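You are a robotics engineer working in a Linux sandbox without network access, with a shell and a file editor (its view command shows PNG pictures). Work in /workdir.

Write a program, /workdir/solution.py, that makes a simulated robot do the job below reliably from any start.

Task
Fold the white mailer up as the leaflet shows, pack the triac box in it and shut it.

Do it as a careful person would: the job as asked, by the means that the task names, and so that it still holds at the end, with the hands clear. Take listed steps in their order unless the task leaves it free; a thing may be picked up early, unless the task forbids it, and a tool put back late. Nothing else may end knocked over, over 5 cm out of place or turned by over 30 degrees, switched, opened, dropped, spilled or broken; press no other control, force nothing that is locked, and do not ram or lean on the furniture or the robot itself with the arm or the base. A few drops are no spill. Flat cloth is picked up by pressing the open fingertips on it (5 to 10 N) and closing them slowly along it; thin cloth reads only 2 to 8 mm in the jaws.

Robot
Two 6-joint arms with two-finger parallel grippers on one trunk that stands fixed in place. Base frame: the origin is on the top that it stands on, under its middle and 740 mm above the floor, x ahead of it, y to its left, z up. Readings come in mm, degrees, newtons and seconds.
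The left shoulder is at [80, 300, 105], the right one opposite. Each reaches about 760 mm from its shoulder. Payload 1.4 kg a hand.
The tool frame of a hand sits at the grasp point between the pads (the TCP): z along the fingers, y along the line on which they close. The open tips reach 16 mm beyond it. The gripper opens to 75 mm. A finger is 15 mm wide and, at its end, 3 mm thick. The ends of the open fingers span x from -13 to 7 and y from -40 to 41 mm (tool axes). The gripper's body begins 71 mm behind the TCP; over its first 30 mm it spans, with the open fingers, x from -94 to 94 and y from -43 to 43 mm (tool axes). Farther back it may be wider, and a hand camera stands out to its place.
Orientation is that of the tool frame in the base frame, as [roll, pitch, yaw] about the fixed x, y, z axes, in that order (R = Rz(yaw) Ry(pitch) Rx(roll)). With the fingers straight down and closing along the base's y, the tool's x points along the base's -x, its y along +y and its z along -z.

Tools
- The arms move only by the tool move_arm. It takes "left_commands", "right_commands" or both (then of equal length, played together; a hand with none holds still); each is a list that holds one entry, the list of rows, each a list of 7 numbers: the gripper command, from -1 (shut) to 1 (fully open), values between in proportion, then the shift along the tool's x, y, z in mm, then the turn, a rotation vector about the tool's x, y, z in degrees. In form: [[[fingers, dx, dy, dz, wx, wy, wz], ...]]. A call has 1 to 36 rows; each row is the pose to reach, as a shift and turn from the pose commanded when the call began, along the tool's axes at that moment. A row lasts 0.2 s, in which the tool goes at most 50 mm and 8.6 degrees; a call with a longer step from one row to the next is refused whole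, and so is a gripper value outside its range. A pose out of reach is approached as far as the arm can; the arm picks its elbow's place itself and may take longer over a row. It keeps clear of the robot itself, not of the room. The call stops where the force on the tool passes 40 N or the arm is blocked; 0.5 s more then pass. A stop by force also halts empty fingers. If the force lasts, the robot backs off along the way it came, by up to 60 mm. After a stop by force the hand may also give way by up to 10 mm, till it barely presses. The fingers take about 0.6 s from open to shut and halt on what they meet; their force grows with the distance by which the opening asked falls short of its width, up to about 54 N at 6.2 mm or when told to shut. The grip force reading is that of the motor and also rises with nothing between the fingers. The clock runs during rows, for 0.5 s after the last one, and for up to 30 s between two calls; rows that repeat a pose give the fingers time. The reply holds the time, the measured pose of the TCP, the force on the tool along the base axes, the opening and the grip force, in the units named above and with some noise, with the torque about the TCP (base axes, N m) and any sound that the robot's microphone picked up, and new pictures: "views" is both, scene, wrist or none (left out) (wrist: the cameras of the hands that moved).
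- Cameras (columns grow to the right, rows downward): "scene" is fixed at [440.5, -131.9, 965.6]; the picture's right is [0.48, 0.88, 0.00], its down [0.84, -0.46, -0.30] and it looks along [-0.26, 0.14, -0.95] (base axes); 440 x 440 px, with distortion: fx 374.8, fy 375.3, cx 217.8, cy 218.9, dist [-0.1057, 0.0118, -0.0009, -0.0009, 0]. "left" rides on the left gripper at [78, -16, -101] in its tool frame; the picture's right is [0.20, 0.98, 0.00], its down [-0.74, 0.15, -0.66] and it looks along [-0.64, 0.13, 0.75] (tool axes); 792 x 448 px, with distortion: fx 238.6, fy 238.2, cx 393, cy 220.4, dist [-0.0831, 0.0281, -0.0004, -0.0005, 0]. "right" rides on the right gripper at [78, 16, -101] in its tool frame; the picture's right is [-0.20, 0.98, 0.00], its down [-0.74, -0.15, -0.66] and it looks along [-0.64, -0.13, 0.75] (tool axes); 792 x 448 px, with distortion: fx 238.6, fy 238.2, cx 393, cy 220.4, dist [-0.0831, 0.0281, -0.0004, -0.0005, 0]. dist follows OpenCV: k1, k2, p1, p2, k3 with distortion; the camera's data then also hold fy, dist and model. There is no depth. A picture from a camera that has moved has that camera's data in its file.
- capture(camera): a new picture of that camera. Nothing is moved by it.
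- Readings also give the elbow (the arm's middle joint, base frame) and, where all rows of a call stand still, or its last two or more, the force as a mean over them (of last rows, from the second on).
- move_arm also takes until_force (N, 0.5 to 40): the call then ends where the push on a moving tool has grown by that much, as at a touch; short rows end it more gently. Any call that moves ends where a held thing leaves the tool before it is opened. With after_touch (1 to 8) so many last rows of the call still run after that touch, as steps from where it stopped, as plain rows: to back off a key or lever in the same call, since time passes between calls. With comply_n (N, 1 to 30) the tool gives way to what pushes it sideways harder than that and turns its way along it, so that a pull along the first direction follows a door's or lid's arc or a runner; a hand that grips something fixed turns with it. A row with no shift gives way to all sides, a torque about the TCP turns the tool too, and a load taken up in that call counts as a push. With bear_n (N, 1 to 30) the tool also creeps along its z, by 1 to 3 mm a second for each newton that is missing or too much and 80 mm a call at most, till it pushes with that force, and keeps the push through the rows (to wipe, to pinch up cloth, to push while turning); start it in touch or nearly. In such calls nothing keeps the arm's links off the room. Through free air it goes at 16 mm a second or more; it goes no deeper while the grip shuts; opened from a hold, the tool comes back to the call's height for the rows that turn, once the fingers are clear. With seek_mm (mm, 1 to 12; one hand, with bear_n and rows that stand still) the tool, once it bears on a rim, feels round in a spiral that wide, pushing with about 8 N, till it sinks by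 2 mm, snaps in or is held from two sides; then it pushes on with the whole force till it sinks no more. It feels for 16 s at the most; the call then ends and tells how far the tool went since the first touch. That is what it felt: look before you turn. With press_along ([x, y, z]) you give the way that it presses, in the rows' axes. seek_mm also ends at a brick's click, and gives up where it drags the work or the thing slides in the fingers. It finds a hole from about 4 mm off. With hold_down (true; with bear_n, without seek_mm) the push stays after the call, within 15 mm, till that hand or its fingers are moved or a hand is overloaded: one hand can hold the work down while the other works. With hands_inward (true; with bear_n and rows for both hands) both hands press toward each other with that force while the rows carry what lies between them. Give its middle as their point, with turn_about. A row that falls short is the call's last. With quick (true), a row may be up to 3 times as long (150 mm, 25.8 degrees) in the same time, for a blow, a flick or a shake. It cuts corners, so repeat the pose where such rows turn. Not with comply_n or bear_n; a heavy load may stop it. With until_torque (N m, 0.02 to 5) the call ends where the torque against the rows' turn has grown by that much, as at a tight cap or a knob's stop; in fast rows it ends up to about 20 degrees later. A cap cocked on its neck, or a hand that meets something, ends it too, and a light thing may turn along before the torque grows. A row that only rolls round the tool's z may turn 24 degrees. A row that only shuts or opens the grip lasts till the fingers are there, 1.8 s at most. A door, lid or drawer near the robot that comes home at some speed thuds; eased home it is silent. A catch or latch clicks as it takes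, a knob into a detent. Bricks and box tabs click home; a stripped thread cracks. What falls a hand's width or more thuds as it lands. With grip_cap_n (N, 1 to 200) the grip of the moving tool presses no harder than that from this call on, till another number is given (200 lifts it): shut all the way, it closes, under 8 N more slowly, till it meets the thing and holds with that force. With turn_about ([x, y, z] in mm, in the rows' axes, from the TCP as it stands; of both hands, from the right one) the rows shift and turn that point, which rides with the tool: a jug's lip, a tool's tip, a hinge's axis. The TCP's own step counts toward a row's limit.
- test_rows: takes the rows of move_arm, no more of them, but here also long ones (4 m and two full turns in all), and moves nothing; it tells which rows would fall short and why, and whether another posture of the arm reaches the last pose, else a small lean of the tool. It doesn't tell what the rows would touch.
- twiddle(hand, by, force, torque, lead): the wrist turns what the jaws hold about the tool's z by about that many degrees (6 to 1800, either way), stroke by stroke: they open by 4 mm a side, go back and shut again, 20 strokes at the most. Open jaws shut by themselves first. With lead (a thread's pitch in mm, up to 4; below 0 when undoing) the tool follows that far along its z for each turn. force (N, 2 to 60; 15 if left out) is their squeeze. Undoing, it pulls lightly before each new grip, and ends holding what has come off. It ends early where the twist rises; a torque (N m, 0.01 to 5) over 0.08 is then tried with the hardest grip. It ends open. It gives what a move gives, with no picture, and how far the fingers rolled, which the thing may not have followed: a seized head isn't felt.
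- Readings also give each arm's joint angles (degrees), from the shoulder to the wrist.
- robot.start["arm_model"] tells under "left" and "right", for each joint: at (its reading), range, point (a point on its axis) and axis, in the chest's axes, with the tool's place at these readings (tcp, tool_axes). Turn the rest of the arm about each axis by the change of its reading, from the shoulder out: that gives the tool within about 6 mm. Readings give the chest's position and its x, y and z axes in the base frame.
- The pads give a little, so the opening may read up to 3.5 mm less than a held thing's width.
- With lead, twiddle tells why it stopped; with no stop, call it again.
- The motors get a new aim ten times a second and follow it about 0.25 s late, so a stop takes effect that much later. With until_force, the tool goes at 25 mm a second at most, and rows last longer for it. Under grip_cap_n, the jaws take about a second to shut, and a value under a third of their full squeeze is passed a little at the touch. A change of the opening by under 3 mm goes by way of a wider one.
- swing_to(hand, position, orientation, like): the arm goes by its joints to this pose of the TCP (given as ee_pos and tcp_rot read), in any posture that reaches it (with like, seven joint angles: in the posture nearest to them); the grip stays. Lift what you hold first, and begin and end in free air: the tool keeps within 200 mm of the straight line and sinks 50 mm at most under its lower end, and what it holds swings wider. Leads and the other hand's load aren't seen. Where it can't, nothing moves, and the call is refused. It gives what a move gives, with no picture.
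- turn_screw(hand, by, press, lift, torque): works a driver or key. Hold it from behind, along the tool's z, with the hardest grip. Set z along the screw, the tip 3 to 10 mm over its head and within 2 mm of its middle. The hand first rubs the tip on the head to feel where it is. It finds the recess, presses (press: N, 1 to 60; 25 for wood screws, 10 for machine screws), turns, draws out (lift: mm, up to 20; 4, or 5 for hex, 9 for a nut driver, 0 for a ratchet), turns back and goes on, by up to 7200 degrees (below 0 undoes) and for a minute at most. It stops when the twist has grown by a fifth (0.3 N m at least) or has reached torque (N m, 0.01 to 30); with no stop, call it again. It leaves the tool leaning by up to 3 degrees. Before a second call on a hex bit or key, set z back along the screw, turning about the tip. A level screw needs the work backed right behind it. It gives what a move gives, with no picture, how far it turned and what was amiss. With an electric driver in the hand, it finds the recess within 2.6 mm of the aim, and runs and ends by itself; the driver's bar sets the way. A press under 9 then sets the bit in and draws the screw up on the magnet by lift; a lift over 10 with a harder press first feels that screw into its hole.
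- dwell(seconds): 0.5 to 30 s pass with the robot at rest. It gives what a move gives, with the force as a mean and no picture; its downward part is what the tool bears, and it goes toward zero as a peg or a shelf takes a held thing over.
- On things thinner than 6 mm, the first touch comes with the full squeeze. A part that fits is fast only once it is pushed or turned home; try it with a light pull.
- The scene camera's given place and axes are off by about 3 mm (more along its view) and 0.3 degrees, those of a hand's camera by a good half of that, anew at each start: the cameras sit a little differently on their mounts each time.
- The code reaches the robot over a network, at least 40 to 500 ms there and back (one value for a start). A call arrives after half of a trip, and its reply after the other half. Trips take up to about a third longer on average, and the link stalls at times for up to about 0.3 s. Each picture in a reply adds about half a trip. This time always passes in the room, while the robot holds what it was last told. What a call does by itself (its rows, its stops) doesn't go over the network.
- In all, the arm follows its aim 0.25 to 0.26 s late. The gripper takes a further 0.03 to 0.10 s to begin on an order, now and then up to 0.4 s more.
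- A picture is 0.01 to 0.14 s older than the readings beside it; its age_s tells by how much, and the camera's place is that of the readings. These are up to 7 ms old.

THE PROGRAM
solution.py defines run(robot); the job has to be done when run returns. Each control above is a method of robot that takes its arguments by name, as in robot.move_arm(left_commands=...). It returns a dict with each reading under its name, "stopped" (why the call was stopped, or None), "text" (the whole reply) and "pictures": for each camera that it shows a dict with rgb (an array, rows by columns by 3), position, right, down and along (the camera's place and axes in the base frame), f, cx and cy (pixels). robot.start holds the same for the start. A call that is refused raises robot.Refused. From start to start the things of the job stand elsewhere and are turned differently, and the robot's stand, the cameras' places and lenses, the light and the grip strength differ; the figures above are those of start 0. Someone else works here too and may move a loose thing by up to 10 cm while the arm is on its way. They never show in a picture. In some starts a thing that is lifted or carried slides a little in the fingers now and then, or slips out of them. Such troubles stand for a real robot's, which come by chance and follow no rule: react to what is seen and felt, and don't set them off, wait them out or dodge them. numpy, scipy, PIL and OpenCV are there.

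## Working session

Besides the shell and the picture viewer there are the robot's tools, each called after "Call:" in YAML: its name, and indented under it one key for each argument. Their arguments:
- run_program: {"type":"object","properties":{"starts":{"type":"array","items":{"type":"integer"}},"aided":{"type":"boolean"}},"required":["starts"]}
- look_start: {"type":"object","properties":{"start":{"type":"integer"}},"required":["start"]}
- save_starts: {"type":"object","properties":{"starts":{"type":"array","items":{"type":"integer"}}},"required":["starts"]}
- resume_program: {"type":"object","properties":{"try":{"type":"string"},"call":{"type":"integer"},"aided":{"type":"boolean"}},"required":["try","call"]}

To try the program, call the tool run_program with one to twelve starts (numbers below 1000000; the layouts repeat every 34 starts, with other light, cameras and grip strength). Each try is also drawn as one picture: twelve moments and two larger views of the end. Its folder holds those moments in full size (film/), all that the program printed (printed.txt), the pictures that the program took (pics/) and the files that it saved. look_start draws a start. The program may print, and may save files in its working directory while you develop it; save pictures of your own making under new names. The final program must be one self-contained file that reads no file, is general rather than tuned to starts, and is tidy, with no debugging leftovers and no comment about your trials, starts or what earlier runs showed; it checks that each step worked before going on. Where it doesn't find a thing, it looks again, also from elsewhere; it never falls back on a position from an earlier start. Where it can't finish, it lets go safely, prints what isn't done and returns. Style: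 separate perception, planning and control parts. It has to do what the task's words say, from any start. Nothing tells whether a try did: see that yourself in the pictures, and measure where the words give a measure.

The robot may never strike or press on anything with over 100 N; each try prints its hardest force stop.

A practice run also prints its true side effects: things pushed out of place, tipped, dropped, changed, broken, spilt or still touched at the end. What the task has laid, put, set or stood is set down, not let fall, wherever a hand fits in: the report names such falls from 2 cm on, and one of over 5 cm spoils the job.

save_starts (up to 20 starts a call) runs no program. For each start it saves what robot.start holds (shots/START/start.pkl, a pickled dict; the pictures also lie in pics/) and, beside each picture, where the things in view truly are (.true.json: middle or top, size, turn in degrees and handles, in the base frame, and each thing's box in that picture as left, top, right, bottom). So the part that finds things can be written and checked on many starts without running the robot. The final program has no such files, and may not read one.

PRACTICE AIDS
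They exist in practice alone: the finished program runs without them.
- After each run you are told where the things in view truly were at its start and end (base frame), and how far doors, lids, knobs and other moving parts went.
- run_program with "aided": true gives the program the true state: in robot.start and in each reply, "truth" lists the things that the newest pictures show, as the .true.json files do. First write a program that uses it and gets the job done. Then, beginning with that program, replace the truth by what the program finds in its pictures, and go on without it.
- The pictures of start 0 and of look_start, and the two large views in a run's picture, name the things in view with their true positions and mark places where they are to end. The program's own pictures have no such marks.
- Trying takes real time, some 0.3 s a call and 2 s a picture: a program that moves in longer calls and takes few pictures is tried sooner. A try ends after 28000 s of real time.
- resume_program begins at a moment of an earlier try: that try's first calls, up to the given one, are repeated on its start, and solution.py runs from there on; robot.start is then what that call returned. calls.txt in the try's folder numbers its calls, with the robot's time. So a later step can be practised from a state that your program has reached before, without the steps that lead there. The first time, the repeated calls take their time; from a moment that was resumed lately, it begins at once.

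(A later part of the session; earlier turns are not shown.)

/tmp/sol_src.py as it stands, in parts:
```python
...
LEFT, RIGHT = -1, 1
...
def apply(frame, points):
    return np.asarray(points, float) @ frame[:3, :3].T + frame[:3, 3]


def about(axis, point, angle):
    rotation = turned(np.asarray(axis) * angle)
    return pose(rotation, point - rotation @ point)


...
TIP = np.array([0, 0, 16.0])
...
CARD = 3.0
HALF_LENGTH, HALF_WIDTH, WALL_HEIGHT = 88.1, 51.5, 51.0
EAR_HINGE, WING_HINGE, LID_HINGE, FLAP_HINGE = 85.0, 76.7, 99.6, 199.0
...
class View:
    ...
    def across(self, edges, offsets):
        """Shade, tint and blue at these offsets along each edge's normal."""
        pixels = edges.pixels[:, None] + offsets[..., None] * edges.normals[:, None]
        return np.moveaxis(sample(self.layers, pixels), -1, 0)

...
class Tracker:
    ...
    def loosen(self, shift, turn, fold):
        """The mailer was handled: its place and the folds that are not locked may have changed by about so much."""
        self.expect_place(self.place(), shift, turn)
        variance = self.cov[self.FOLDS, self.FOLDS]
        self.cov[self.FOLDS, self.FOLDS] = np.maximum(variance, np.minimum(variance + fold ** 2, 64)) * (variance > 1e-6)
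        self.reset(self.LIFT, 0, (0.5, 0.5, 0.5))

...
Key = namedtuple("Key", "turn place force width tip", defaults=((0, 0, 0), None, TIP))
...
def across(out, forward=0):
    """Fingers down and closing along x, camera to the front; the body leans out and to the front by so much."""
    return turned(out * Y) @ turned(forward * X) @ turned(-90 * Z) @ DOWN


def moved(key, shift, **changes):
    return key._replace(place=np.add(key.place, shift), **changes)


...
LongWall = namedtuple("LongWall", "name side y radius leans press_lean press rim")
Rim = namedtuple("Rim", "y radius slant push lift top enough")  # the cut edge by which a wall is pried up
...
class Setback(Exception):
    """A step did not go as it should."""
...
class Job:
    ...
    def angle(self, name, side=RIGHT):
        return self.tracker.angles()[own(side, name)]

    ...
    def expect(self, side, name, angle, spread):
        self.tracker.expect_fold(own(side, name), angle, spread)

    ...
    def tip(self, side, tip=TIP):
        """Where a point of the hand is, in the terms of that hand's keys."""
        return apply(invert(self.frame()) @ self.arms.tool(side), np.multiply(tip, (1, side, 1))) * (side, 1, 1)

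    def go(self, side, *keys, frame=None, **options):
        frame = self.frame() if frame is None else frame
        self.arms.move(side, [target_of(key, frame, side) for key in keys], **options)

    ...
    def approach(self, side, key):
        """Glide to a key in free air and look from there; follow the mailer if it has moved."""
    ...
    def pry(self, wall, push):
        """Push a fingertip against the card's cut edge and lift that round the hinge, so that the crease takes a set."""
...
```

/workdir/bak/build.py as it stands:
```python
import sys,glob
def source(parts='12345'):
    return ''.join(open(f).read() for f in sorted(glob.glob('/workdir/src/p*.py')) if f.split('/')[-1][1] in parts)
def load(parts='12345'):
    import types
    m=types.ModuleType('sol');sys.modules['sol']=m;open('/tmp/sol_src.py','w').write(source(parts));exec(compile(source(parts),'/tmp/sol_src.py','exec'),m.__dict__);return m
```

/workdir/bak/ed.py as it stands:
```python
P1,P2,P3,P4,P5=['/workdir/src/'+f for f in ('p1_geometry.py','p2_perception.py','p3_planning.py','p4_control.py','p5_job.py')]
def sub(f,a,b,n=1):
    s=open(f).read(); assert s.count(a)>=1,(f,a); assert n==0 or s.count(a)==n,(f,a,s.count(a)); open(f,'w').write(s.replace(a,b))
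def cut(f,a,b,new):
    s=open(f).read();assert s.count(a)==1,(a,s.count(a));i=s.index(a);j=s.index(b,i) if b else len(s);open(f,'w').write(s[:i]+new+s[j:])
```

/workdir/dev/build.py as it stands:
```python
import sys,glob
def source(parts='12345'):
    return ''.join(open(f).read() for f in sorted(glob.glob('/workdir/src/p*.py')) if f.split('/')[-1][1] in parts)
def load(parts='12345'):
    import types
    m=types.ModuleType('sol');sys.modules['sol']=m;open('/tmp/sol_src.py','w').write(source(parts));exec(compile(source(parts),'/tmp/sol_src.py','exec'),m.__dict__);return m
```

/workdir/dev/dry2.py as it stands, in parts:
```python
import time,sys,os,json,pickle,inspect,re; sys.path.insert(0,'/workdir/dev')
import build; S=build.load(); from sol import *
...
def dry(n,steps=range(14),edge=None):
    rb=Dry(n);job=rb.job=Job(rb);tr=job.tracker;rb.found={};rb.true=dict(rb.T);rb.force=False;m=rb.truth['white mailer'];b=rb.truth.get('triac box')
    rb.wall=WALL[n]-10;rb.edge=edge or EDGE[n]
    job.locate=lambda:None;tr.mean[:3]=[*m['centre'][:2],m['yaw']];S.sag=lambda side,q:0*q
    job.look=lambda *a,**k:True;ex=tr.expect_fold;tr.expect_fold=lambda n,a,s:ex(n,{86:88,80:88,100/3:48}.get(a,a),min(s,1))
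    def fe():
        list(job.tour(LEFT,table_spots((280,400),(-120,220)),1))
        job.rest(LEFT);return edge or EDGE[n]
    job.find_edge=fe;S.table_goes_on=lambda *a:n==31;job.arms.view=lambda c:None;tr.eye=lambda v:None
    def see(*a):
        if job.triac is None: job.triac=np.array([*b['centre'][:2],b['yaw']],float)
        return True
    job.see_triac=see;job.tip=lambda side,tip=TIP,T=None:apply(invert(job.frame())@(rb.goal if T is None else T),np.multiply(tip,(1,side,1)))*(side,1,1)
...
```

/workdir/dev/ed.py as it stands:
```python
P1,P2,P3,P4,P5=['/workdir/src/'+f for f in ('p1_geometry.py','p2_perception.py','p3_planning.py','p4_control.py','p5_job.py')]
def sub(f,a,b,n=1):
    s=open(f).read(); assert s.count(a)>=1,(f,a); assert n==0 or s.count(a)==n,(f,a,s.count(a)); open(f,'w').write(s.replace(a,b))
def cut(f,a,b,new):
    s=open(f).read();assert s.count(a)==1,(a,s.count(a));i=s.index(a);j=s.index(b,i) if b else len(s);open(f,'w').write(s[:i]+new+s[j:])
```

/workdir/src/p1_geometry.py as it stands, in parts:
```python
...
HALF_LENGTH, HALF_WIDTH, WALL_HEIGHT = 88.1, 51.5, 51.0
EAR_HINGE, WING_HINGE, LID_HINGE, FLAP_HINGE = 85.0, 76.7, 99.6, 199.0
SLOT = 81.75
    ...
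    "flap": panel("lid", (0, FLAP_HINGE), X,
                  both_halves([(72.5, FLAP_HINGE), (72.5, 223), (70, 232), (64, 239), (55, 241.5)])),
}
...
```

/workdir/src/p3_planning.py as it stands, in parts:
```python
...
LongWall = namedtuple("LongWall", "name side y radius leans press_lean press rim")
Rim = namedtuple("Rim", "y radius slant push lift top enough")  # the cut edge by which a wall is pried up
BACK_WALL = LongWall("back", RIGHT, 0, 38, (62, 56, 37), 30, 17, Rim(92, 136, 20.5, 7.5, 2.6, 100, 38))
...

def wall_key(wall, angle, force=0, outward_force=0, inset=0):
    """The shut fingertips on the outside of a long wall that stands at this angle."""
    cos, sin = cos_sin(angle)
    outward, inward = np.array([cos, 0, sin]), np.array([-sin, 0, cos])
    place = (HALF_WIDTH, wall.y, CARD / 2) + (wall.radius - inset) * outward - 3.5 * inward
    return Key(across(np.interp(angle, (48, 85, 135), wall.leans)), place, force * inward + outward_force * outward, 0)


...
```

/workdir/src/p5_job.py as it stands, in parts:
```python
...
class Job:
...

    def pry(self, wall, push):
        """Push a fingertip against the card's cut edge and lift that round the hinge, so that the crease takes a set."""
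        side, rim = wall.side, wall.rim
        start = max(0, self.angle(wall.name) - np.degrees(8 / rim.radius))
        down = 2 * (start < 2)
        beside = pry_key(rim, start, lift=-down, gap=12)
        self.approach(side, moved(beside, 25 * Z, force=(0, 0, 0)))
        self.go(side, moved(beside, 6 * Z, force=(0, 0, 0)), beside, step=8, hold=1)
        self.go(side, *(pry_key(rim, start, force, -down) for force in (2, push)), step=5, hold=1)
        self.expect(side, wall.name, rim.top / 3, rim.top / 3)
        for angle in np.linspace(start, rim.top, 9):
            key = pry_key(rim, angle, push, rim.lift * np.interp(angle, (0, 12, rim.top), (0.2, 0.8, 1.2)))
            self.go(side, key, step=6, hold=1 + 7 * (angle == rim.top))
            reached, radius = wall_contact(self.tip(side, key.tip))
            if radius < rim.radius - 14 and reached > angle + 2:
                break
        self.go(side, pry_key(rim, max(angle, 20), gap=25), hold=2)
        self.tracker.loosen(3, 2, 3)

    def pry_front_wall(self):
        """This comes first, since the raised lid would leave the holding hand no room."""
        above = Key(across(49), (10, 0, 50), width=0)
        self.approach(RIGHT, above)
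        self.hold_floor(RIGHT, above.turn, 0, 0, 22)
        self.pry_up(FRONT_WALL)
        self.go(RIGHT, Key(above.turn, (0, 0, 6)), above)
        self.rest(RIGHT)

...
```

Call:
run_program:
  starts: [31,65]
  aided: true

```text
start 31: the program ran to its end; ended at 309 s after 132 calls; force stops 0; side effects: none; picture: runs/061_start31/film.png
truly, at the start (base frame, mm): white mailer middle [150.0, 70.0, 2.0], turned -64.0 degrees; triac box middle [190.0, -247.0, 14.0], turned 129.0 degrees; white mailer inside top [154.0, 71.0, 3.0], turned -64.0 degrees; white mailer tuck flap middle [348.0, 165.0, 2.0], turned to 0.0 degrees (shut 90.0, open 0.0); white mailer left lid wing middle [245.0, 220.0, 2.0], turned to 0.0 degrees (shut 90.0, open 0.0); white mailer lid middle [285.0, 135.0, 2.0], turned to -0.0 degrees (shut 90.0, open 0.0); white mailer left back ear middle [170.0, 198.0, 2.0], turned to 0.0 degrees (shut 90.0, open 0.0); white mailer right lid wing middle [327.0, 51.0, 2.0], turned to 0.0 degrees (shut 90.0, open 0.0); white mailer back wall middle [218.0, 103.0, 2.0], turned to -0.0 degrees (shut 90.0, open 0.0); leaflet middle [546.0, -41.0, 133.0], turned -104.0 degrees; white mailer right inner wall middle [223.0, -80.0, 2.0], turned to 0.0 degrees (shut 90.0, open 0.0); white mailer right wall top middle [211.0, -56.0, 2.0], turned to 0.0 degrees (shut 90.0, open 0.0); white mailer right back ear middle [264.0, 6.0, 2.0], turned to 0.0 degrees (shut 90.0, open 0.0); white mailer left outer wall middle [101.0, 171.0, 2.0], turned to -0.0 degrees (shut 90.0, open 0.0); white mailer left wall top middle [89.0, 195.0, 2.0], turned to -0.0 degrees (shut 90.0, open 0.0); white mailer left inner wall middle [77.0, 219.0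, 2.0], turned to 0.0 degrees (shut 90.0, open 0.0)
truly, at the end (base frame, mm): white mailer middle [220.0, 72.0, 2.0], turned 179.0 degrees; triac box middle [222.0, -332.0, 14.0], turned 178.0 degrees; white mailer inside top [220.0, 68.0, 3.0], turned 179.0 degrees; white mailer left front ear middle [328.0, 141.0, 14.0], turned to 0.0 degrees (shut 90.0, open 0.0); white mailer tuck flap middle [216.0, -135.0, 55.0], turned to 0.1 degrees (shut 90.0, open 0.0); white mailer front wall middle [221.0, 143.0, 15.0], turned to 34.0 degrees (shut 90.0, open 0.0); white mailer left lid wing middle [311.0, -75.0, 25.0], turned to 1.4 degrees (shut 90.0, open 0.0); white mailer left outer wall middle [332.0, 70.0, 2.0], turned to 0.1 degrees (shut 90.0, open 0.0); white mailer lid middle [217.0, -72.0, 24.0], turned to 25.5 degrees (shut 90.0, open 0.0); white mailer left wall top middle [360.0, 70.0, 2.0], turned to -0.0 degrees (shut 90.0, open 0.0); white mailer left inner wall middle [386.0, 69.0, 2.0], turned to -0.0 degrees (shut 90.0, open 0.0); white mailer right front ear middle [114.0, 144.0, 14.0], turned to 0.1 degrees (shut 90.0, open 0.0); white mailer left back ear middle [325.0, -4.0, 2.0], turned to 0.1 degrees (shut 90.0, open 0.0); leaflet middle [546.0, -41.0, 133.0], turned -104.0 degrees; white mailer right lid wing middle [123.0, -71.0, 25.0], turned to 0.1 degrees (shut 90.0, open 0.0); white mailer back wall middle [218.0, -3.0, 2.0], turned to 0.7 degrees (shut 90.0, open 0.0)
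truly, parts that move: white mailer tuck flap turns from 90 (shut) to 0 (open) degrees: 0 at the start, 0 to 0.1 on the way, 0.1 at the end; white mailer left lid wing turns from 90 (shut) to 0 (open) degrees: 0 at the start, 0 to 10.4 on the way, 1.4 at the end; white mailer lid turns from 90 (shut) to 0 (open) degrees: -0 at the start, -0.4 to 59.5 on the way, 25.5 at the end; white mailer left back ear turns from 90 (shut) to 0 (open) degrees: 0 at the start, 0 to 0.1 on the way, 0.1 at the end; white mailer right lid wing turns from 90 (shut) to 0 (open) degrees: 0 at the start, 0 to 0.1 on the way, 0.1 at the end; white mailer back wall turns from 90 (shut) to 0 (open) degrees: -0 at the start, -0.1 to 15.2 on the way, 0.7 at the end; white mailer right inner wall turns from 90 (shut) to 0 (open) degrees: 0 at the start, 0 to 0 on the way, -0 at the end; white mailer right wall top turns from 90 (shut) to 0 (open) degrees: 0 at the start, 0 to 0 on the way, -0 at the end

start 65: the program ran to its end; ended at 388 s after 159 calls; force stops 0; side effects: none; picture: runs/061_start65/film.png
truly, at the start (base frame, mm): white mailer middle [150.0, 70.0, 2.0], turned -64.0 degrees; triac box middle [190.0, -247.0, 14.0], turned 129.0 degrees; white mailer inside top [154.0, 71.0, 3.0], turned -64.0 degrees; white mailer tuck flap middle [348.0, 165.0, 2.0], turned to 0.0 degrees (shut 90.0, open 0.0); white mailer left lid wing middle [245.0, 220.0, 2.0], turned to 0.0 degrees (shut 90.0, open 0.0); white mailer lid middle [285.0, 135.0, 2.0], turned to -0.0 degrees (shut 90.0, open 0.0); white mailer left back ear middle [170.0, 198.0, 2.0], turned to 0.0 degrees (shut 90.0, open 0.0); white mailer right lid wing middle [327.0, 51.0, 2.0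], turned to 0.0 degrees (shut 90.0, open 0.0); white mailer back wall middle [218.0, 103.0, 2.0], turned to -0.0 degrees (shut 90.0, open 0.0); leaflet middle [546.0, -41.0, 133.0], turned -104.0 degrees; white mailer right inner wall middle [223.0, -80.0, 2.0], turned to 0.0 degrees (shut 90.0, open 0.0); white mailer right wall top middle [211.0, -56.0, 2.0], turned to 0.0 degrees (shut 90.0, open 0.0); white mailer right back ear middle [264.0, 6.0, 2.0], turned to 0.0 degrees (shut 90.0, open 0.0); white mailer left outer wall middle [101.0, 171.0, 2.0], turned to -0.0 degrees (shut 90.0, open 0.0); white mailer left wall top middle [89.0, 195.0, 2.0], turned to -0.0 degrees (shut 90.0, open 0.0); white mailer left inner wall middle [77.0, 219.0, 2.0], turned to 0.0 degrees (shut 90.0, open 0.0)
truly, at the end (base frame, mm): white mailer middle [223.0, 70.0, 2.0], turned 179.0 degrees; triac box middle [229.0, -337.0, 14.0], turned -180.0 degrees; white mailer inside top [222.0, 66.0, 3.0], turned 179.0 degrees; white mailer left front ear middle [331.0, 136.0, 16.0], turned to 0.0 degrees (shut 90.0, open 0.0); white mailer front wall middle [224.0, 140.0, 16.0], turned to 39.2 degrees (shut 90.0, open 0.0); white mailer tuck flap middle [217.0, -150.0, 2.0], turned to 0.4 degrees (shut 90.0, open 0.0); white mailer left lid wing middle [313.0, -83.0, 2.0], turned to 0.7 degrees (shut 90.0, open 0.0); white mailer lid middle [219.0, -80.0, 2.0], turned to -0.4 degrees (shut 90.0, open 0.0); white mailer left outer wall middle [335.0, 67.0, 2.0], turned to 0.1 degrees (shut 90.0, open 0.0); white mailer left wall top middle [362.0, 66.0, 2.0], turned to 0.0 degrees (shut 90.0, open 0.0); white mailer left inner wall middle [389.0, 66.0, 2.0], turned to 0.0 degrees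 (shut 90.0, open 0.0); white mailer right front ear middle [117.0, 142.0, 16.0], turned to 0.1 degrees (shut 90.0, open 0.0); white mailer left back ear middle [328.0, -7.0, 2.0], turned to 0.0 degrees (shut 90.0, open 0.0); leaflet middle [546.0, -41.0, 133.0], turned -104.0 degrees; white mailer right lid wing middle [125.0, -78.0, 2.0], turned to 0.1 degrees (shut 90.0, open 0.0); white mailer back wall middle [221.0, -6.0, 2.0], turned to -0.4 degrees (shut 90.0, open 0.0)
truly, parts that move: white mailer tuck flap turns from 90 (shut) to 0 (open) degrees: 0 at the start, 0 to 0.4 on the way, 0.4 at the end; white mailer left lid wing turns from 90 (shut) to 0 (open) degrees: 0 at the start, 0 to 5.2 on the way, 0.7 at the end; white mailer lid turns from 90 (shut) to 0 (open) degrees: -0 at the start, -0.6 to 7.5 on the way, -0.4 at the end; white mailer left back ear turns from 90 (shut) to 0 (open) degrees: 0 at the start, 0 to 0 on the way, 0 at the end; white mailer right lid wing turns from 90 (shut) to 0 (open) degrees: 0 at the start, 0 to 0.1 on the way, 0.1 at the end; white mailer back wall turns from 90 (shut) to 0 (open) degrees: -0 at the start, -0.4 to 7 on the way, -0.4 at the end; white mailer right inner wall turns from 90 (shut) to 0 (open) degrees: 0 at the start, 0 to 0 on the way, -0 at the end; white mailer right wall top turns from 90 (shut) to 0 (open) degrees: 0 at the start, 0 to 0 on the way, -0 at the end
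```

```bash
cd /workdir && ./o 61 - 3,4 | grep -v ' ok ' | cut -c1-100
```

```text
16:24
== 061_start31
0#0  @150,70,-64 t0
1#20 
2#31  @220,72,179 t0 (#39 d16)
3#40 
 hold#53 R 0,0,10 e0,0,2 F0,-1,0 w0
 hold#54 R 5,-6,6 e5,-6,5 F5,-2,27 w0
   pry#57 L 114,27,1 e2,2,0 F1,0,5 w0
   pry#58 L 105,20,1 e5,-5,1 F14,0,4 w0
   pry#59 L 105,21,1 e5,-4,0 F13,1,0 w0
   pry#60 L 106,21,4 e6,-4,-3 F13,0,-2 w0 F4
   pry#61 L 105,21,9 e6,-4,-3 F12,1,-2 w0 F11
   pry#62 L 104,21,14 e7,-4,-5 F12,1,-1 w0 F17
   pry#63 L 45,34,38 e-50,9,14 F0,1,0 w0 F3
   pry#64 L 39,32,45 e-52,7,16 F0,0,-1 w0
   pry#65 L 39,33,48 e-48,8,14 F-1,0,0 w0
   pry#66 L 42,33,50 e-41,8,11 F0,1,0 w0
   pry#67 L 45,30,47 e-33,5,5 F-1,0,0 w0
   pry#68 L 89,25,62 e-2,0,-2 F0,0,1 w0
   pry#73 L 112,26,1 e0,1,0 F1,0,3 w0
   pry#74 L 107,19,1 e7,-6,1 F19,-3,3 w0
   pry#75 L 107,19,1 e7,-6,1 F17,0,2 w0
   pry#76 L 107,19,5 e7,-6,-2 F16,0,1 w0 F8
   pry#77 L 106,19,10 e7,-6,-2 F16,0,0 w0 F15
   pry#78 L 104,20,15 e7,-5,-3 F16,1,1 w0 F21
   pry#79 L 102,20,19 e8,-5,-5 F15,0,3 w0 F27
   pry#80 L 98,20,25 e7,-5,-5 F15,1,2 w0 F34
   pry#81 L 93,21,31 e5,-4,-3 F15,1,6 w0 F44
   pry#82 L 65,23,44 e-18,-2,5 F5,-1,2 w0 F78
   pry#83 L 58,25,41 e-20,0,-1 F3,0,1 w0 F84
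   pry#84 L 88,27,61 e-3,2,-2 F0,0,0 w0 F44
 pry_#87 R 9,-3,48 e-1,-3,-2 F0,0,-1 w0
 hold#92 L 31,1,10 e1,1,2 F0,1,0 w0 F41
 hold#93 L 32,0,7 e2,0,6 F2,0,25 w0 F34
   pry#96 R 199,96,0 e0,0,-1 F0,0,0 w0
   pry#97 R 190,91,-1 e3,-1,-2 F8,3,0 w0
   pry#98 R 190,91,0 e3,-1,-1 F7,3,0 w0
   pry#99 R 187,92,27 e3,0,-3 F6,2,0 w0 B7 L7 lw4
   pry#100 R 145,80,62 e-30,-12,4 F0,1,0 w0 B0 L0 lw1
   pry#101 R 194,100,66 e-3,0,-2 F0,0,0 w0
   pry#107 R 197,96,0 e-2,0,0 F0,0,1 w0
   pry#108 R 190,92,0 e2,0,-1 F9,3,1 w0
   pry#109 R 190,92,0 e2,0,-1 F9,5,-1 w0
   pry#110 R 187,92,28 e2,0,-2 F9,3,0 w0 B7 L7 lw5
   pry#111 R 178,92,54 e3,0,-4 F8,4,1 w0 B14 L14 lw8
   pry#112 R 144,90,85 e-16,-2,2 F4,2,0 w0 L47
   pry#113 R 123,84,98 e-17,-8,-7 F2,1,-1 w0 L60 lw6
   pry#114 R 153,102,122 e-1,1,-1 F-1,0,0 w0 B0 L23 lw1
   pry#119 R 196,95,11 e-3,-1,3 F1,0,1 w0
   pry#120 R 186,89,13 e-1,-3,6 F12,4,5 w0 L26
   pry#121 R 186,89,14 e-1,-3,7 F12,4,5 w0
   pry#122 R 150,89,47 e-33,-3,12 F6,3,4 w0 L54 lw10
   pry#123 R 200,101,53 e-2,0,-2 F1,-1,-1 w0 L26 lw1
Setback at 'raise the back wall': the back stands at 2 degrees
 let_#128 L 87,-9,52 e-2,-1,-1 F0,0,-1 w13
Not done: raise the back wall
end #132 16:23 err 6,-2,-4,-38,-31,-82 -13,7,-9,2,24,-13
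== 061_start65
0#0  @150,70,-64 t0
1#20 
2#51  NO#59 NO#59 @222,70,178 t0 (#69 d18)
3#70 
 hold#83 R 0,0,9 e0,0,1 F1,1,1 w0
 hold#84 R 3,-6,8 e3,-6,7 F3,-1,29 w0
   pry#87 L 113,27,1 e1,2,0 F1,1,4 w0
   pry#88 L 105,20,1 e5,-5,1 F13,0,3 w0
   pry#89 L 105,20,1 e5,-5,0 F13,-1,1 w0
   pry#90 L 105,21,4 e6,-4,-2 F13,0,-2 w0 F5
   pry#91 L 105,21,10 e6,-4,-3 F12,0,-2 w0 F11
   pry#92 L 103,21,14 e6,-4,-4 F12,0,-2 w0 F17
   pry#93 L 52,27,32 e-43,2,8 F-1,2,-1 w0 F4
   pry#94 L 113,25,35 e-3,0,-1 F-1,0,0 w0
   pry#99 L 112,25,1 e0,0,0 F0,-1,0 w0
   pry#100 L 107,19,1 e7,-6,1 F16,0,2 w0
   pry#101 L 107,19,1 e7,-6,0 F16,0,1 w0
   pry#102 L 107,19,6 e7,-6,-1 F16,1,1 w0 F10
   pry#103 L 105,20,12 e6,-5,0 F17,2,1 w0 F19
   pry#104 L 103,20,17 e6,-5,-2 F15,1,1 w0 F25
   pry#105 L 98,20,24 e4,-5,0 F15,3,3 w0 F35
   pry#106 L 87,21,35 e-4,-4,5 F14,2,11 w0 F52
   pry#107 L 52,23,43 e-35,-2,9 F4,-1,2 w0 F93
   pry#108 L 51,24,43 e-32,-1,4 F3,0,1 w0 F94
   pry#109 L 53,25,42 e-25,0,0 F3,0,1 w0 F92
   pry#110 L 90,26,62 e-2,1,-1 F1,0,0 w0 F50
 pry_#113 R 11,0,46 e1,0,-4 F0,0,-1 w0
 hold#118 L 30,3,12 e0,3,4 F0,0,1 w0 F42
 hold#119 L 31,-1,8 e1,-1,7 F5,0,27 w0 F34
   pry#122 R 198,97,0 e-1,1,-1 F0,-1,0 w0 F32
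   pry#123 R 189,92,0 e2,0,0 F8,3,0 w0
   pry#124 R 189,92,0 e2,0,0 F8,3,-1 w0
   pry#125 R 186,92,28 e2,0,-2 F8,3,-1 w0 B7 L6 lw5
   pry#126 R 146,79,63 e-29,-13,5 F1,1,0 w0 B0 L0 lw1
   pry#127 R 195,100,66 e-2,-1,-2 F0,0,0 w0
   pry#133 R 198,96,0 e-1,0,-1 F1,0,2 w0
   pry#134 R 190,91,0 e2,-1,-1 F10,3,0 w0
   pry#135 R 189,91,0 e2,-1,-1 F8,4,-1 w0
   pry#136 R 187,91,27 e2,-1,-2 F8,3,0 w0 B7 L7 lw5
   pry#137 R 139,76,64 e-36,-16,6 F0,-1,0 w0 B0 L0 lw0
   pry#138 R 196,100,66 e-1,-1,-2 F-2,2,0 w0
   pry#144 R 199,96,0 e0,-1,-1 F0,0,2 w0
   pry#145 R 191,90,0 e4,-2,0 F10,5,3 w0
   pry#146 R 191,90,0 e4,-2,0 F11,3,0 w0
   pry#147 R 188,90,27 e4,-2,-3 F10,4,1 w0 B6 L8 lw5
   pry#148 R 132,72,66 e-43,-20,8 F1,-1,-1 w0 B0 L-1 lw1
   pry#149 R 195,102,64 e-2,1,-4 F0,-1,-1 w0
Setback at 'raise the back wall': the back stands at 0 degrees
 let_#155 L 87,-6,53 e-2,-2,1 F0,1,-1 w13 F39
Not done: raise the back wall
end #159 16:24 err 5,-5,0,-39,-32,-78 -13,6,-9,5,26,-14
```

```bash
cd /workdir && cat > dev/exp_w.py <<'E'
import numpy as np
def install(g,variants):
    def key(angle,push,lift,gap,lean,width):
        swing=g.about(-g.Y,(g.HALF_WIDTH,0,1.5),angle);out=swing[:3,0]
        return g.Key(g.across(lean),g.apply(swing,(241.5,35,.5))+gap*out,lift*swing[:3,2]-push*out,width,(0,-width/2,16) if width else (0,2.3,16))
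    def pry_up(self,wall):
        side=1;log=self.log;t=lambda:self.st['truth']
        for p1,p2,a,l0,w in variants:
            K=lambda a,p=0,l=0,gap=0,lean=l0:key(a,p,l,gap,lean,w)
            self.approach(side,g.moved(K(0,gap=12),25*g.Z))
            self.go(side,g.moved(K(0,gap=12),6*g.Z),K(0,0,-2,12),step=8,hold=1)
            self.go(side,K(0,2,-2),K(0,p1,-2),step=5,hold=1)
            p=self.tip(side,K(0).tip)-K(0).place;s='V %s at %s:'%((p1,p2,a,l0,w),p.round(0))
            for lean,push in ((l0,p1),(20,p1),(35,p2),(48,p2),(58,p2),(58,p2+3)):
                k=K(a,push,.5,lean=lean);self.go(side,k,step=5,turn=5,hold=1);e=self.tip(side,k.tip)-k.place
                s+=' %d:%.0f(%.0f)'%(lean,e[0],t()['back']+t()['lid'])
                if e[0]<-7: break
            s+=' UNDER' if e[0]<-7 and t()['back']+t()['lid']>2 else ' over' if e[0]<-7 else ' stuck'
            self.go(side,K(a,gap=15,lean=lean),K(10,gap=15),hold=2);log(s)
        raise g.Setback('done')
    g.Job.pry_up=pry_up;g.Job.pry_front_wall=lambda self:None
E
./mkexp exp_w "[(4,4,6,2,0),(6,6,6,2,0),(4,4,9,2,0),(6,6,9,2,0),(3,3,6,-3,0),(5,5,6,7,0),(8,8,6,2,0),(4,4,6,8,60),(6,6,6,8,60),(6,6,9,8,60),(4,4,9,6,75),(8,8,6,8,60)]"
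```

```text
(no output)
```

Call:
run_program:
  starts: [31,133]
  aided: true

```text
start 31: the program ran to its end; ended at 366 s after 179 calls; force stops 0; side effects: none; picture: runs/062_start31/film.png
truly, at the start (base frame, mm): white mailer middle [150.0, 70.0, 2.0], turned -64.0 degrees; triac box middle [190.0, -247.0, 14.0], turned 129.0 degrees; white mailer inside top [154.0, 71.0, 3.0], turned -64.0 degrees; white mailer tuck flap middle [348.0, 165.0, 2.0], turned to 0.0 degrees (shut 90.0, open 0.0); white mailer left lid wing middle [245.0, 220.0, 2.0], turned to 0.0 degrees (shut 90.0, open 0.0); white mailer lid middle [285.0, 135.0, 2.0], turned to -0.0 degrees (shut 90.0, open 0.0); white mailer left back ear middle [170.0, 198.0, 2.0], turned to 0.0 degrees (shut 90.0, open 0.0); white mailer right lid wing middle [327.0, 51.0, 2.0], turned to 0.0 degrees (shut 90.0, open 0.0); white mailer back wall middle [218.0, 103.0, 2.0], turned to -0.0 degrees (shut 90.0, open 0.0); leaflet middle [546.0, -41.0, 133.0], turned -104.0 degrees; white mailer right inner wall middle [223.0, -80.0, 2.0], turned to 0.0 degrees (shut 90.0, open 0.0); white mailer right wall top middle [211.0, -56.0, 2.0], turned to 0.0 degrees (shut 90.0, open 0.0); white mailer right back ear middle [264.0, 6.0, 2.0], turned to 0.0 degrees (shut 90.0, open 0.0); white mailer left outer wall middle [101.0, 171.0, 2.0], turned to -0.0 degrees (shut 90.0, open 0.0); white mailer left wall top middle [89.0, 195.0, 2.0], turned to -0.0 degrees (shut 90.0, open 0.0); white mailer left inner wall middle [77.0, 219.0, 2.0], turned to 0.0 degrees (shut 90.0, open 0.0)
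truly, at the end (base frame, mm): white mailer middle [220.0, 72.0, 2.0], turned 179.0 degrees; triac box middle [230.0, -337.0, 14.0], turned -180.0 degrees; white mailer inside top [220.0, 68.0, 3.0], turned 179.0 degrees; white mailer left front ear middle [328.0, 146.0, 2.0], turned to 0.0 degrees (shut 90.0, open 0.0); white mailer front wall middle [221.0, 148.0, 2.0], turned to 0.1 degrees (shut 90.0, open 0.0); white mailer tuck flap middle [218.0, -147.0, 2.0], turned to 1.3 degrees (shut 90.0, open 0.0); white mailer left lid wing middle [313.0, -79.0, 2.0], turned to 0.3 degrees (shut 90.0, open 0.0); white mailer left outer wall middle [333.0, 71.0, 2.0], turned to 0.1 degrees (shut 90.0, open 0.0); white mailer left wall top middle [360.0, 71.0, 2.0], turned to -0.0 degrees (shut 90.0, open 0.0); white mailer lid middle [219.0, -77.0, 2.0], turned to -0.0 degrees (shut 90.0, open 0.0); white mailer left inner wall middle [387.0, 71.0, 2.0], turned to -0.0 degrees (shut 90.0, open 0.0); white mailer right front ear middle [114.0, 148.0, 2.0], turned to 0.1 degrees (shut 90.0, open 0.0); white mailer left back ear middle [326.0, -3.0, 2.0], turned to 0.0 degrees (shut 90.0, open 0.0); leaflet middle [546.0, -41.0, 133.0], turned -104.0 degrees; white mailer right lid wing middle [125.0, -77.0, 2.0], turned to 0.2 degrees (shut 90.0, open 0.0); white mailer back wall middle [219.0, -3.0, 2.0], turned to 0.0 degrees (shut 90.0, open 0.0)
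truly, parts that move: white mailer tuck flap turns from 90 (shut) to 0 (open) degrees: 0 at the start, 0 to 1.9 on the way, 1.3 at the end; white mailer left lid wing turns from 90 (shut) to 0 (open) degrees: 0 at the start, 0 to 0.3 on the way, 0.3 at the end; white mailer lid turns from 90 (shut) to 0 (open) degrees: -0 at the start, -0.2 to 7.7 on the way, -0 at the end; white mailer left back ear turns from 90 (shut) to 0 (open) degrees: 0 at the start, 0 to 0 on the way, 0 at the end; white mailer right lid wing turns from 90 (shut) to 0 (open) degrees: 0 at the start, 0 to 0.3 on the way, 0.2 at the end; white mailer back wall turns from 90 (shut) to 0 (open) degrees: -0 at the start, -0 to 8.4 on the way, 0 at the end; white mailer right inner wall turns from 90 (shut) to 0 (open) degrees: 0 at the start, 0 to 0 on the way, -0 at the end; white mailer right wall top turns from 90 (shut) to 0 (open) degrees: 0 at the start, 0 to 0 on the way, -0 at the end

start 133: the program ran to its end; ended at 415 s after 201 calls; force stops 0; side effects: none; picture: runs/062_start133/film.png
truly, at the start (base frame, mm): white mailer middle [150.0, 70.0, 2.0], turned -64.0 degrees; triac box middle [190.0, -247.0, 14.0], turned 129.0 degrees; white mailer inside top [154.0, 71.0, 3.0], turned -64.0 degrees; white mailer tuck flap middle [348.0, 165.0, 2.0], turned to 0.0 degrees (shut 90.0, open 0.0); white mailer left lid wing middle [245.0, 220.0, 2.0], turned to 0.0 degrees (shut 90.0, open 0.0); white mailer lid middle [285.0, 135.0, 2.0], turned to -0.0 degrees (shut 90.0, open 0.0); white mailer left back ear middle [170.0, 198.0, 2.0], turned to 0.0 degrees (shut 90.0, open 0.0); white mailer right lid wing middle [327.0, 51.0, 2.0], turned to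 0.0 degrees (shut 90.0, open 0.0); white mailer back wall middle [218.0, 103.0, 2.0], turned to -0.0 degrees (shut 90.0, open 0.0); leaflet middle [546.0, -41.0, 133.0], turned -104.0 degrees; white mailer right inner wall middle [223.0, -80.0, 2.0], turned to 0.0 degrees (shut 90.0, open 0.0); white mailer right wall top middle [211.0, -56.0, 2.0], turned to 0.0 degrees (shut 90.0, open 0.0); white mailer right back ear middle [264.0, 6.0, 2.0], turned to 0.0 degrees (shut 90.0, open 0.0); white mailer left outer wall middle [101.0, 171.0, 2.0], turned to -0.0 degrees (shut 90.0, open 0.0); white mailer left wall top middle [89.0, 195.0, 2.0], turned to -0.0 degrees (shut 90.0, open 0.0); white mailer left inner wall middle [77.0, 219.0, 2.0], turned to 0.0 degrees (shut 90.0, open 0.0)
truly, at the end (base frame, mm): white mailer middle [226.0, 78.0, 2.0], turned 179.0 degrees; triac box middle [233.0, -340.0, 14.0], turned -180.0 degrees; white mailer inside top [226.0, 74.0, 3.0], turned 179.0 degrees; white mailer left front ear middle [334.0, 151.0, 2.0], turned to 0.0 degrees (shut 90.0, open 0.0); white mailer front wall middle [227.0, 154.0, 2.0], turned to 0.1 degrees (shut 90.0, open 0.0); white mailer tuck flap middle [222.0, -141.0, 2.0], turned to 1.3 degrees (shut 90.0, open 0.0); white mailer left lid wing middle [317.0, -74.0, 2.0], turned to 0.3 degrees (shut 90.0, open 0.0); white mailer left outer wall middle [338.0, 77.0, 2.0], turned to 0.1 degrees (shut 90.0, open 0.0); white mailer left wall top middle [365.0, 76.0, 2.0], turned to -0.0 degrees (shut 90.0, open 0.0); white mailer left inner wall middle [392.0, 76.0, 2.0], turned to -0.0 degrees (shut 90.0, open 0.0); white mailer lid middle [223.0, -71.0, 2.0], turned to 0.1 degrees (shut 90.0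, open 0.0); white mailer right front ear middle [120.0, 154.0, 2.0], turned to 0.1 degrees (shut 90.0, open 0.0); white mailer left back ear middle [331.0, 3.0, 2.0], turned to 0.0 degrees (shut 90.0, open 0.0); leaflet middle [546.0, -41.0, 133.0], turned -104.0 degrees; white mailer right lid wing middle [129.0, -71.0, 2.0], turned to 0.3 degrees (shut 90.0, open 0.0); white mailer right outer wall middle [113.0, 80.0, 2.0], turned to 0.1 degrees (shut 90.0, open 0.0)
truly, parts that move: white mailer tuck flap turns from 90 (shut) to 0 (open) degrees: 0 at the start, 0 to 1.7 on the way, 1.3 at the end; white mailer left lid wing turns from 90 (shut) to 0 (open) degrees: 0 at the start, 0 to 0.3 on the way, 0.3 at the end; white mailer lid turns from 90 (shut) to 0 (open) degrees: -0 at the start, -0.1 to 7.4 on the way, 0.1 at the end; white mailer left back ear turns from 90 (shut) to 0 (open) degrees: 0 at the start, 0 to 0 on the way, 0 at the end; white mailer right lid wing turns from 90 (shut) to 0 (open) degrees: 0 at the start, 0 to 0.3 on the way, 0.3 at the end; white mailer back wall turns from 90 (shut) to 0 (open) degrees: -0 at the start, -0 to 8.3 on the way, 0 at the end; white mailer right inner wall turns from 90 (shut) to 0 (open) degrees: 0 at the start, 0 to 0 on the way, 0 at the end; white mailer right wall top turns from 90 (shut) to 0 (open) degrees: 0 at the start, 0 to 0 on the way, -0 at the end
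```

```bash
cd /workdir; for d in runs/062_*; do echo $d; grep '^V\|^end\|Setback\|Error\|!#' $d/out.txt | sed 's/, /,/g' | cut -c1-150; done
```

```text
runs/062_start133
V (4,4,6,2,0) at [ 0. -2.  1.]: 2:0(6) 20:1(7) 35:-11(0) over
V (6,6,6,2,0) at [ 2. -2.  1.]: 2:2(6) 20:2(7) 35:2(7) 48:2(7) 58:3(7) 58:3(7) stuck
V (4,4,9,2,0) at [ 0. -3.  1.]: 2:0(9) 20:1(10) 35:1(10) 48:2(11) 58:2(10) 58:2(10) stuck
V (6,6,9,2,0) at [ 2. -1.  1.]: 2:2(9) 20:2(10) 35:2(11) 48:2(11) 58:2(11) 58:3(10) stuck
V (3,3,6,-3,0) at [-0. -2.  1.]: -3:-0(6) 20:1(6) 35:1(7) 48:2(7) 58:2(7) 58:2(7) stuck
V (5,5,6,7,0) at [ 1. -1.  2.]: 7:1(6) 20:1(7) 35:1(7) 48:1(7) 58:2(7) 58:2(7) stuck
V (8,8,6,2,0) at [ 3. -3.  2.]: 2:3(6) 20:3(6) 35:2(7) 48:2(7) 58:2(7) 58:3(7) stuck
V (4,4,6,8,60) at [ 1. -2.  2.]: 8:1(5) 20:1(6) 35:-4(9) 48:-8(11) UNDER
V (6,6,6,8,60) at [ 2. -3.  2.]: 8:3(5) 20:3(6) 35:-9(12) UNDER
V (6,6,9,8,60) at [ 2. -4.  2.]: 8:3(9) 20:3(10) 35:-10(15) UNDER
V (4,4,9,6,75) at [ 1. -3.  2.]: 6:1(9) 20:1(10) 35:-0(11) 48:-6(14) 58:-7(13) 58:-10(15) UNDER
V (8,8,6,8,60) at [ 3. -3.  2.]: 8:3(6) 20:2(7) 35:-18(16) UNDER
Setback at 'raise the back wall': done
end #201 16:33 err 11,-8,7,-43,-31,-72 -10,1,-5,4,23,-10
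runs/062_start31
V (4,4,6,2,0) at [ 1. -2. -1.]: 2:1(6) 20:2(7) 35:-9(0) over
V (6,6,6,2,0) at [ 2. -2. -1.]: 2:2(6) 20:2(7) 35:3(7) 48:4(7) 58:4(7) 58:4(7) stuck
V (4,4,9,2,0) at [ 1. -2. -1.]: 2:0(10) 20:1(10) 35:2(11) 48:3(11) 58:3(11) 58:4(10) stuck
V (6,6,9,2,0) at [ 2. -1. -1.]: 2:2(10) 20:2(11) 35:2(12) 48:3(11) 58:3(11) 58:-4(14) stuck
V (3,3,6,-3,0) at [-0. -0. -1.]: -3:-0(6) 20:1(7) 35:2(8) 48:3(8) 58:3(7) 58:4(7) stuck
V (5,5,6,7,0) at [ 0. -1.  0.]: 7:0(6) 20:1(7) 35:2(8) 48:3(7) 58:3(7) 58:3(7) stuck
V (8,8,6,2,0) at [ 3. -2. -0.]: 2:3(6) 20:3(7) 35:3(8) 48:3(8) 58:3(8) 58:4(8) stuck
V (4,4,6,8,60) at [ 1. -3.  0.]: 8:1(6) 20:1(8) 35:-6(11) 48:-9(12) UNDER
V (6,6,6,8,60) at [ 1. -3.  0.]: 8:2(6) 20:2(7) 35:-9(13) UNDER
V (6,6,9,8,60) at [ 2. -2.  0.]: 8:2(10) 20:2(11) 35:-11(16) UNDER
V (4,4,9,6,75) at [ 1. -2. -0.]: 6:1(10) 20:1(11) 35:-1(12) 48:-7(14) 58:-7(14) UNDER
V (8,8,6,8,60) at [ 2. -3.  0.]: 8:2(6) 20:2(7) 35:-10(13) UNDER
Setback at 'raise the back wall': done
end #179 16:33 err 7,-3,-1,-39,-31,-80 -11,8,-8,2,24,-10
```

```bash
cd /workdir && export OMP_NUM_THREADS=1 && cat > /tmp/e7.py <<'E'
import sys; sys.path.insert(0,'/workdir/dev')
from ed import *
cut(P3,'Rim = namedtuple','def wall_key','''Rim = namedtuple("Rim", "y radius push lift top enough")  # the cut edge by which a wall is pried off the table
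BACK_WALL = LongWall("back", RIGHT, 0, 38, (62, 56, 37), 30, 17, Rim(35, FLAP_END - HALF_WIDTH, 6, 1.6, 100, 38))
FRONT_WALL = LongWall("front", LEFT, 70, 39, (55, 55, 55), 55, 15.5, Rim(25, 48.5, 10, 5.5, 48, 10))


def pry_key(rim, angle, lean, push=0, lift=0, gap=0):
    """The pad of the outer finger at a cut edge; it pushes toward the hinge and lifts round it."""
    swing = about(-Y, (HALF_WIDTH, 0, CARD / 2), angle)
    place = apply(swing, (HALF_WIDTH + rim.radius + gap, rim.y, 0))
    return Key(across(lean), place, swing[:3, :3] @ (-push, 0, lift), 60, (0, -30, TIP[2]))


''')
sub(P1,'''EAR_HINGE, WING_HINGE, LID_HINGE, FLAP_HINGE = 85.0, 76.7, 99.6, 199.0''','''EAR_HINGE, WING_HINGE, LID_HINGE, FLAP_HINGE, FLAP_END = 85.0, 76.7, 99.6, 199.0, 241.5''')
sub(P1,'(55, 241.5)','(55, FLAP_END)')
cut(P5,'    def pry(self, wall, push):','    def pry_front_wall','''    def pry(self, wall, push):
        """The upright finger lifts the cut edge a little by friction, then leans to wedge under it and levers it up."""
        side, rim = wall.side, wall.rim
        start = max(0, self.angle(wall.name) - np.degrees(8 / rim.radius))
        down = 2 * (start < 2)
        self.approach(side, moved(pry_key(rim, start, 8, gap=12), 25 * Z))
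        self.go(side, moved(pry_key(rim, start, 8, gap=12), 6 * Z), pry_key(rim, start, 8, 0, -down, 12), step=8, hold=1)
        self.go(side, *(pry_key(rim, start, 8, force, -down) for force in (2, push)), step=5, hold=1)
        self.expect(side, wall.name, rim.top / 2 - 3, rim.top / 4)
        for lean in (8, 20, 35, 48):
            self.go(side, pry_key(rim, start + 7, lean, push, 0.45 * rim.lift), step=5, turn=5, hold=1)
        arc = np.linspace(start + 15, rim.top, 7)
        self.go(side, *(pry_key(rim, angle, 52, 2, rim.lift, -10) for angle in arc), step=10, hold=10)
        self.go(side, *(pry_key(rim, share * rim.top, 52, gap=gap) for share, gap in ((0.7, -10), (0.5, -5), (0.5, 25))))
        self.tracker.loosen(3, 2, 3)

''')
sub('/workdir/dev/dry2.py',",100/3:48","")
E
python /tmp/e7.py && W=1 python dev/dry2.py "[31]" "range(3,5)"; ./mk tries=1
```

```text
31 calls 256 rows 2554 cpu 27 3 raise_back l.cam 78@120,0,25; 4 RISK R4 5s 190,0,70>-20,-5,65; 4 raise_fron l.table 7@120,70,4; 4 raise_fron l.F 2@90,70,4; 4 push_wall_ l.cmotor 7@24,70,29; 4 push_wall_ l.hands 13@24,70,29; 4 crease_wal l.hands 11@20,70,25; 4 crease_wal l.cmotor 10@22,70,28
```

```bash
cd /workdir && ls && cat mk && ls bak | tail -5 && wc -l src/*.py solution.py
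```

```text
bak
dev
mk
mkexp
o
pics
runs
shots
solution.py
src
start0
v
#!/usr/bin/env python
"""mk final | mk key=value ...   builds solution.py"""
import sys; sys.path.insert(0,'/workdir/dev'); import build
if sys.argv[1:]==['final']: open('/workdir/solution.py','w').write(build.source())
else:
    open('/workdir/solution.py','w').write(build.source()+'''

def run(robot):
    import sys; sys.path.insert(0,'/workdir/dev'); import harness
    class S:
        def __getattr__(s,k): return globals()[k]
        def __setattr__(s,k,v): globals()[k]=v
    harness.run(S(),robot,%s)
'''%','.join(sys.argv[1:]))
compile(open('/workdir/solution.py').read(),'s','exec')
t_scene.py
t_side.py
t_triac.py
t_wall.py
track.py
   288 src/p1_geometry.py
   494 src/p2_perception.py
   476 src/p3_planning.py
   134 src/p4_control.py
   784 src/p5_job.py
  2184 solution.py
  4360 total
```

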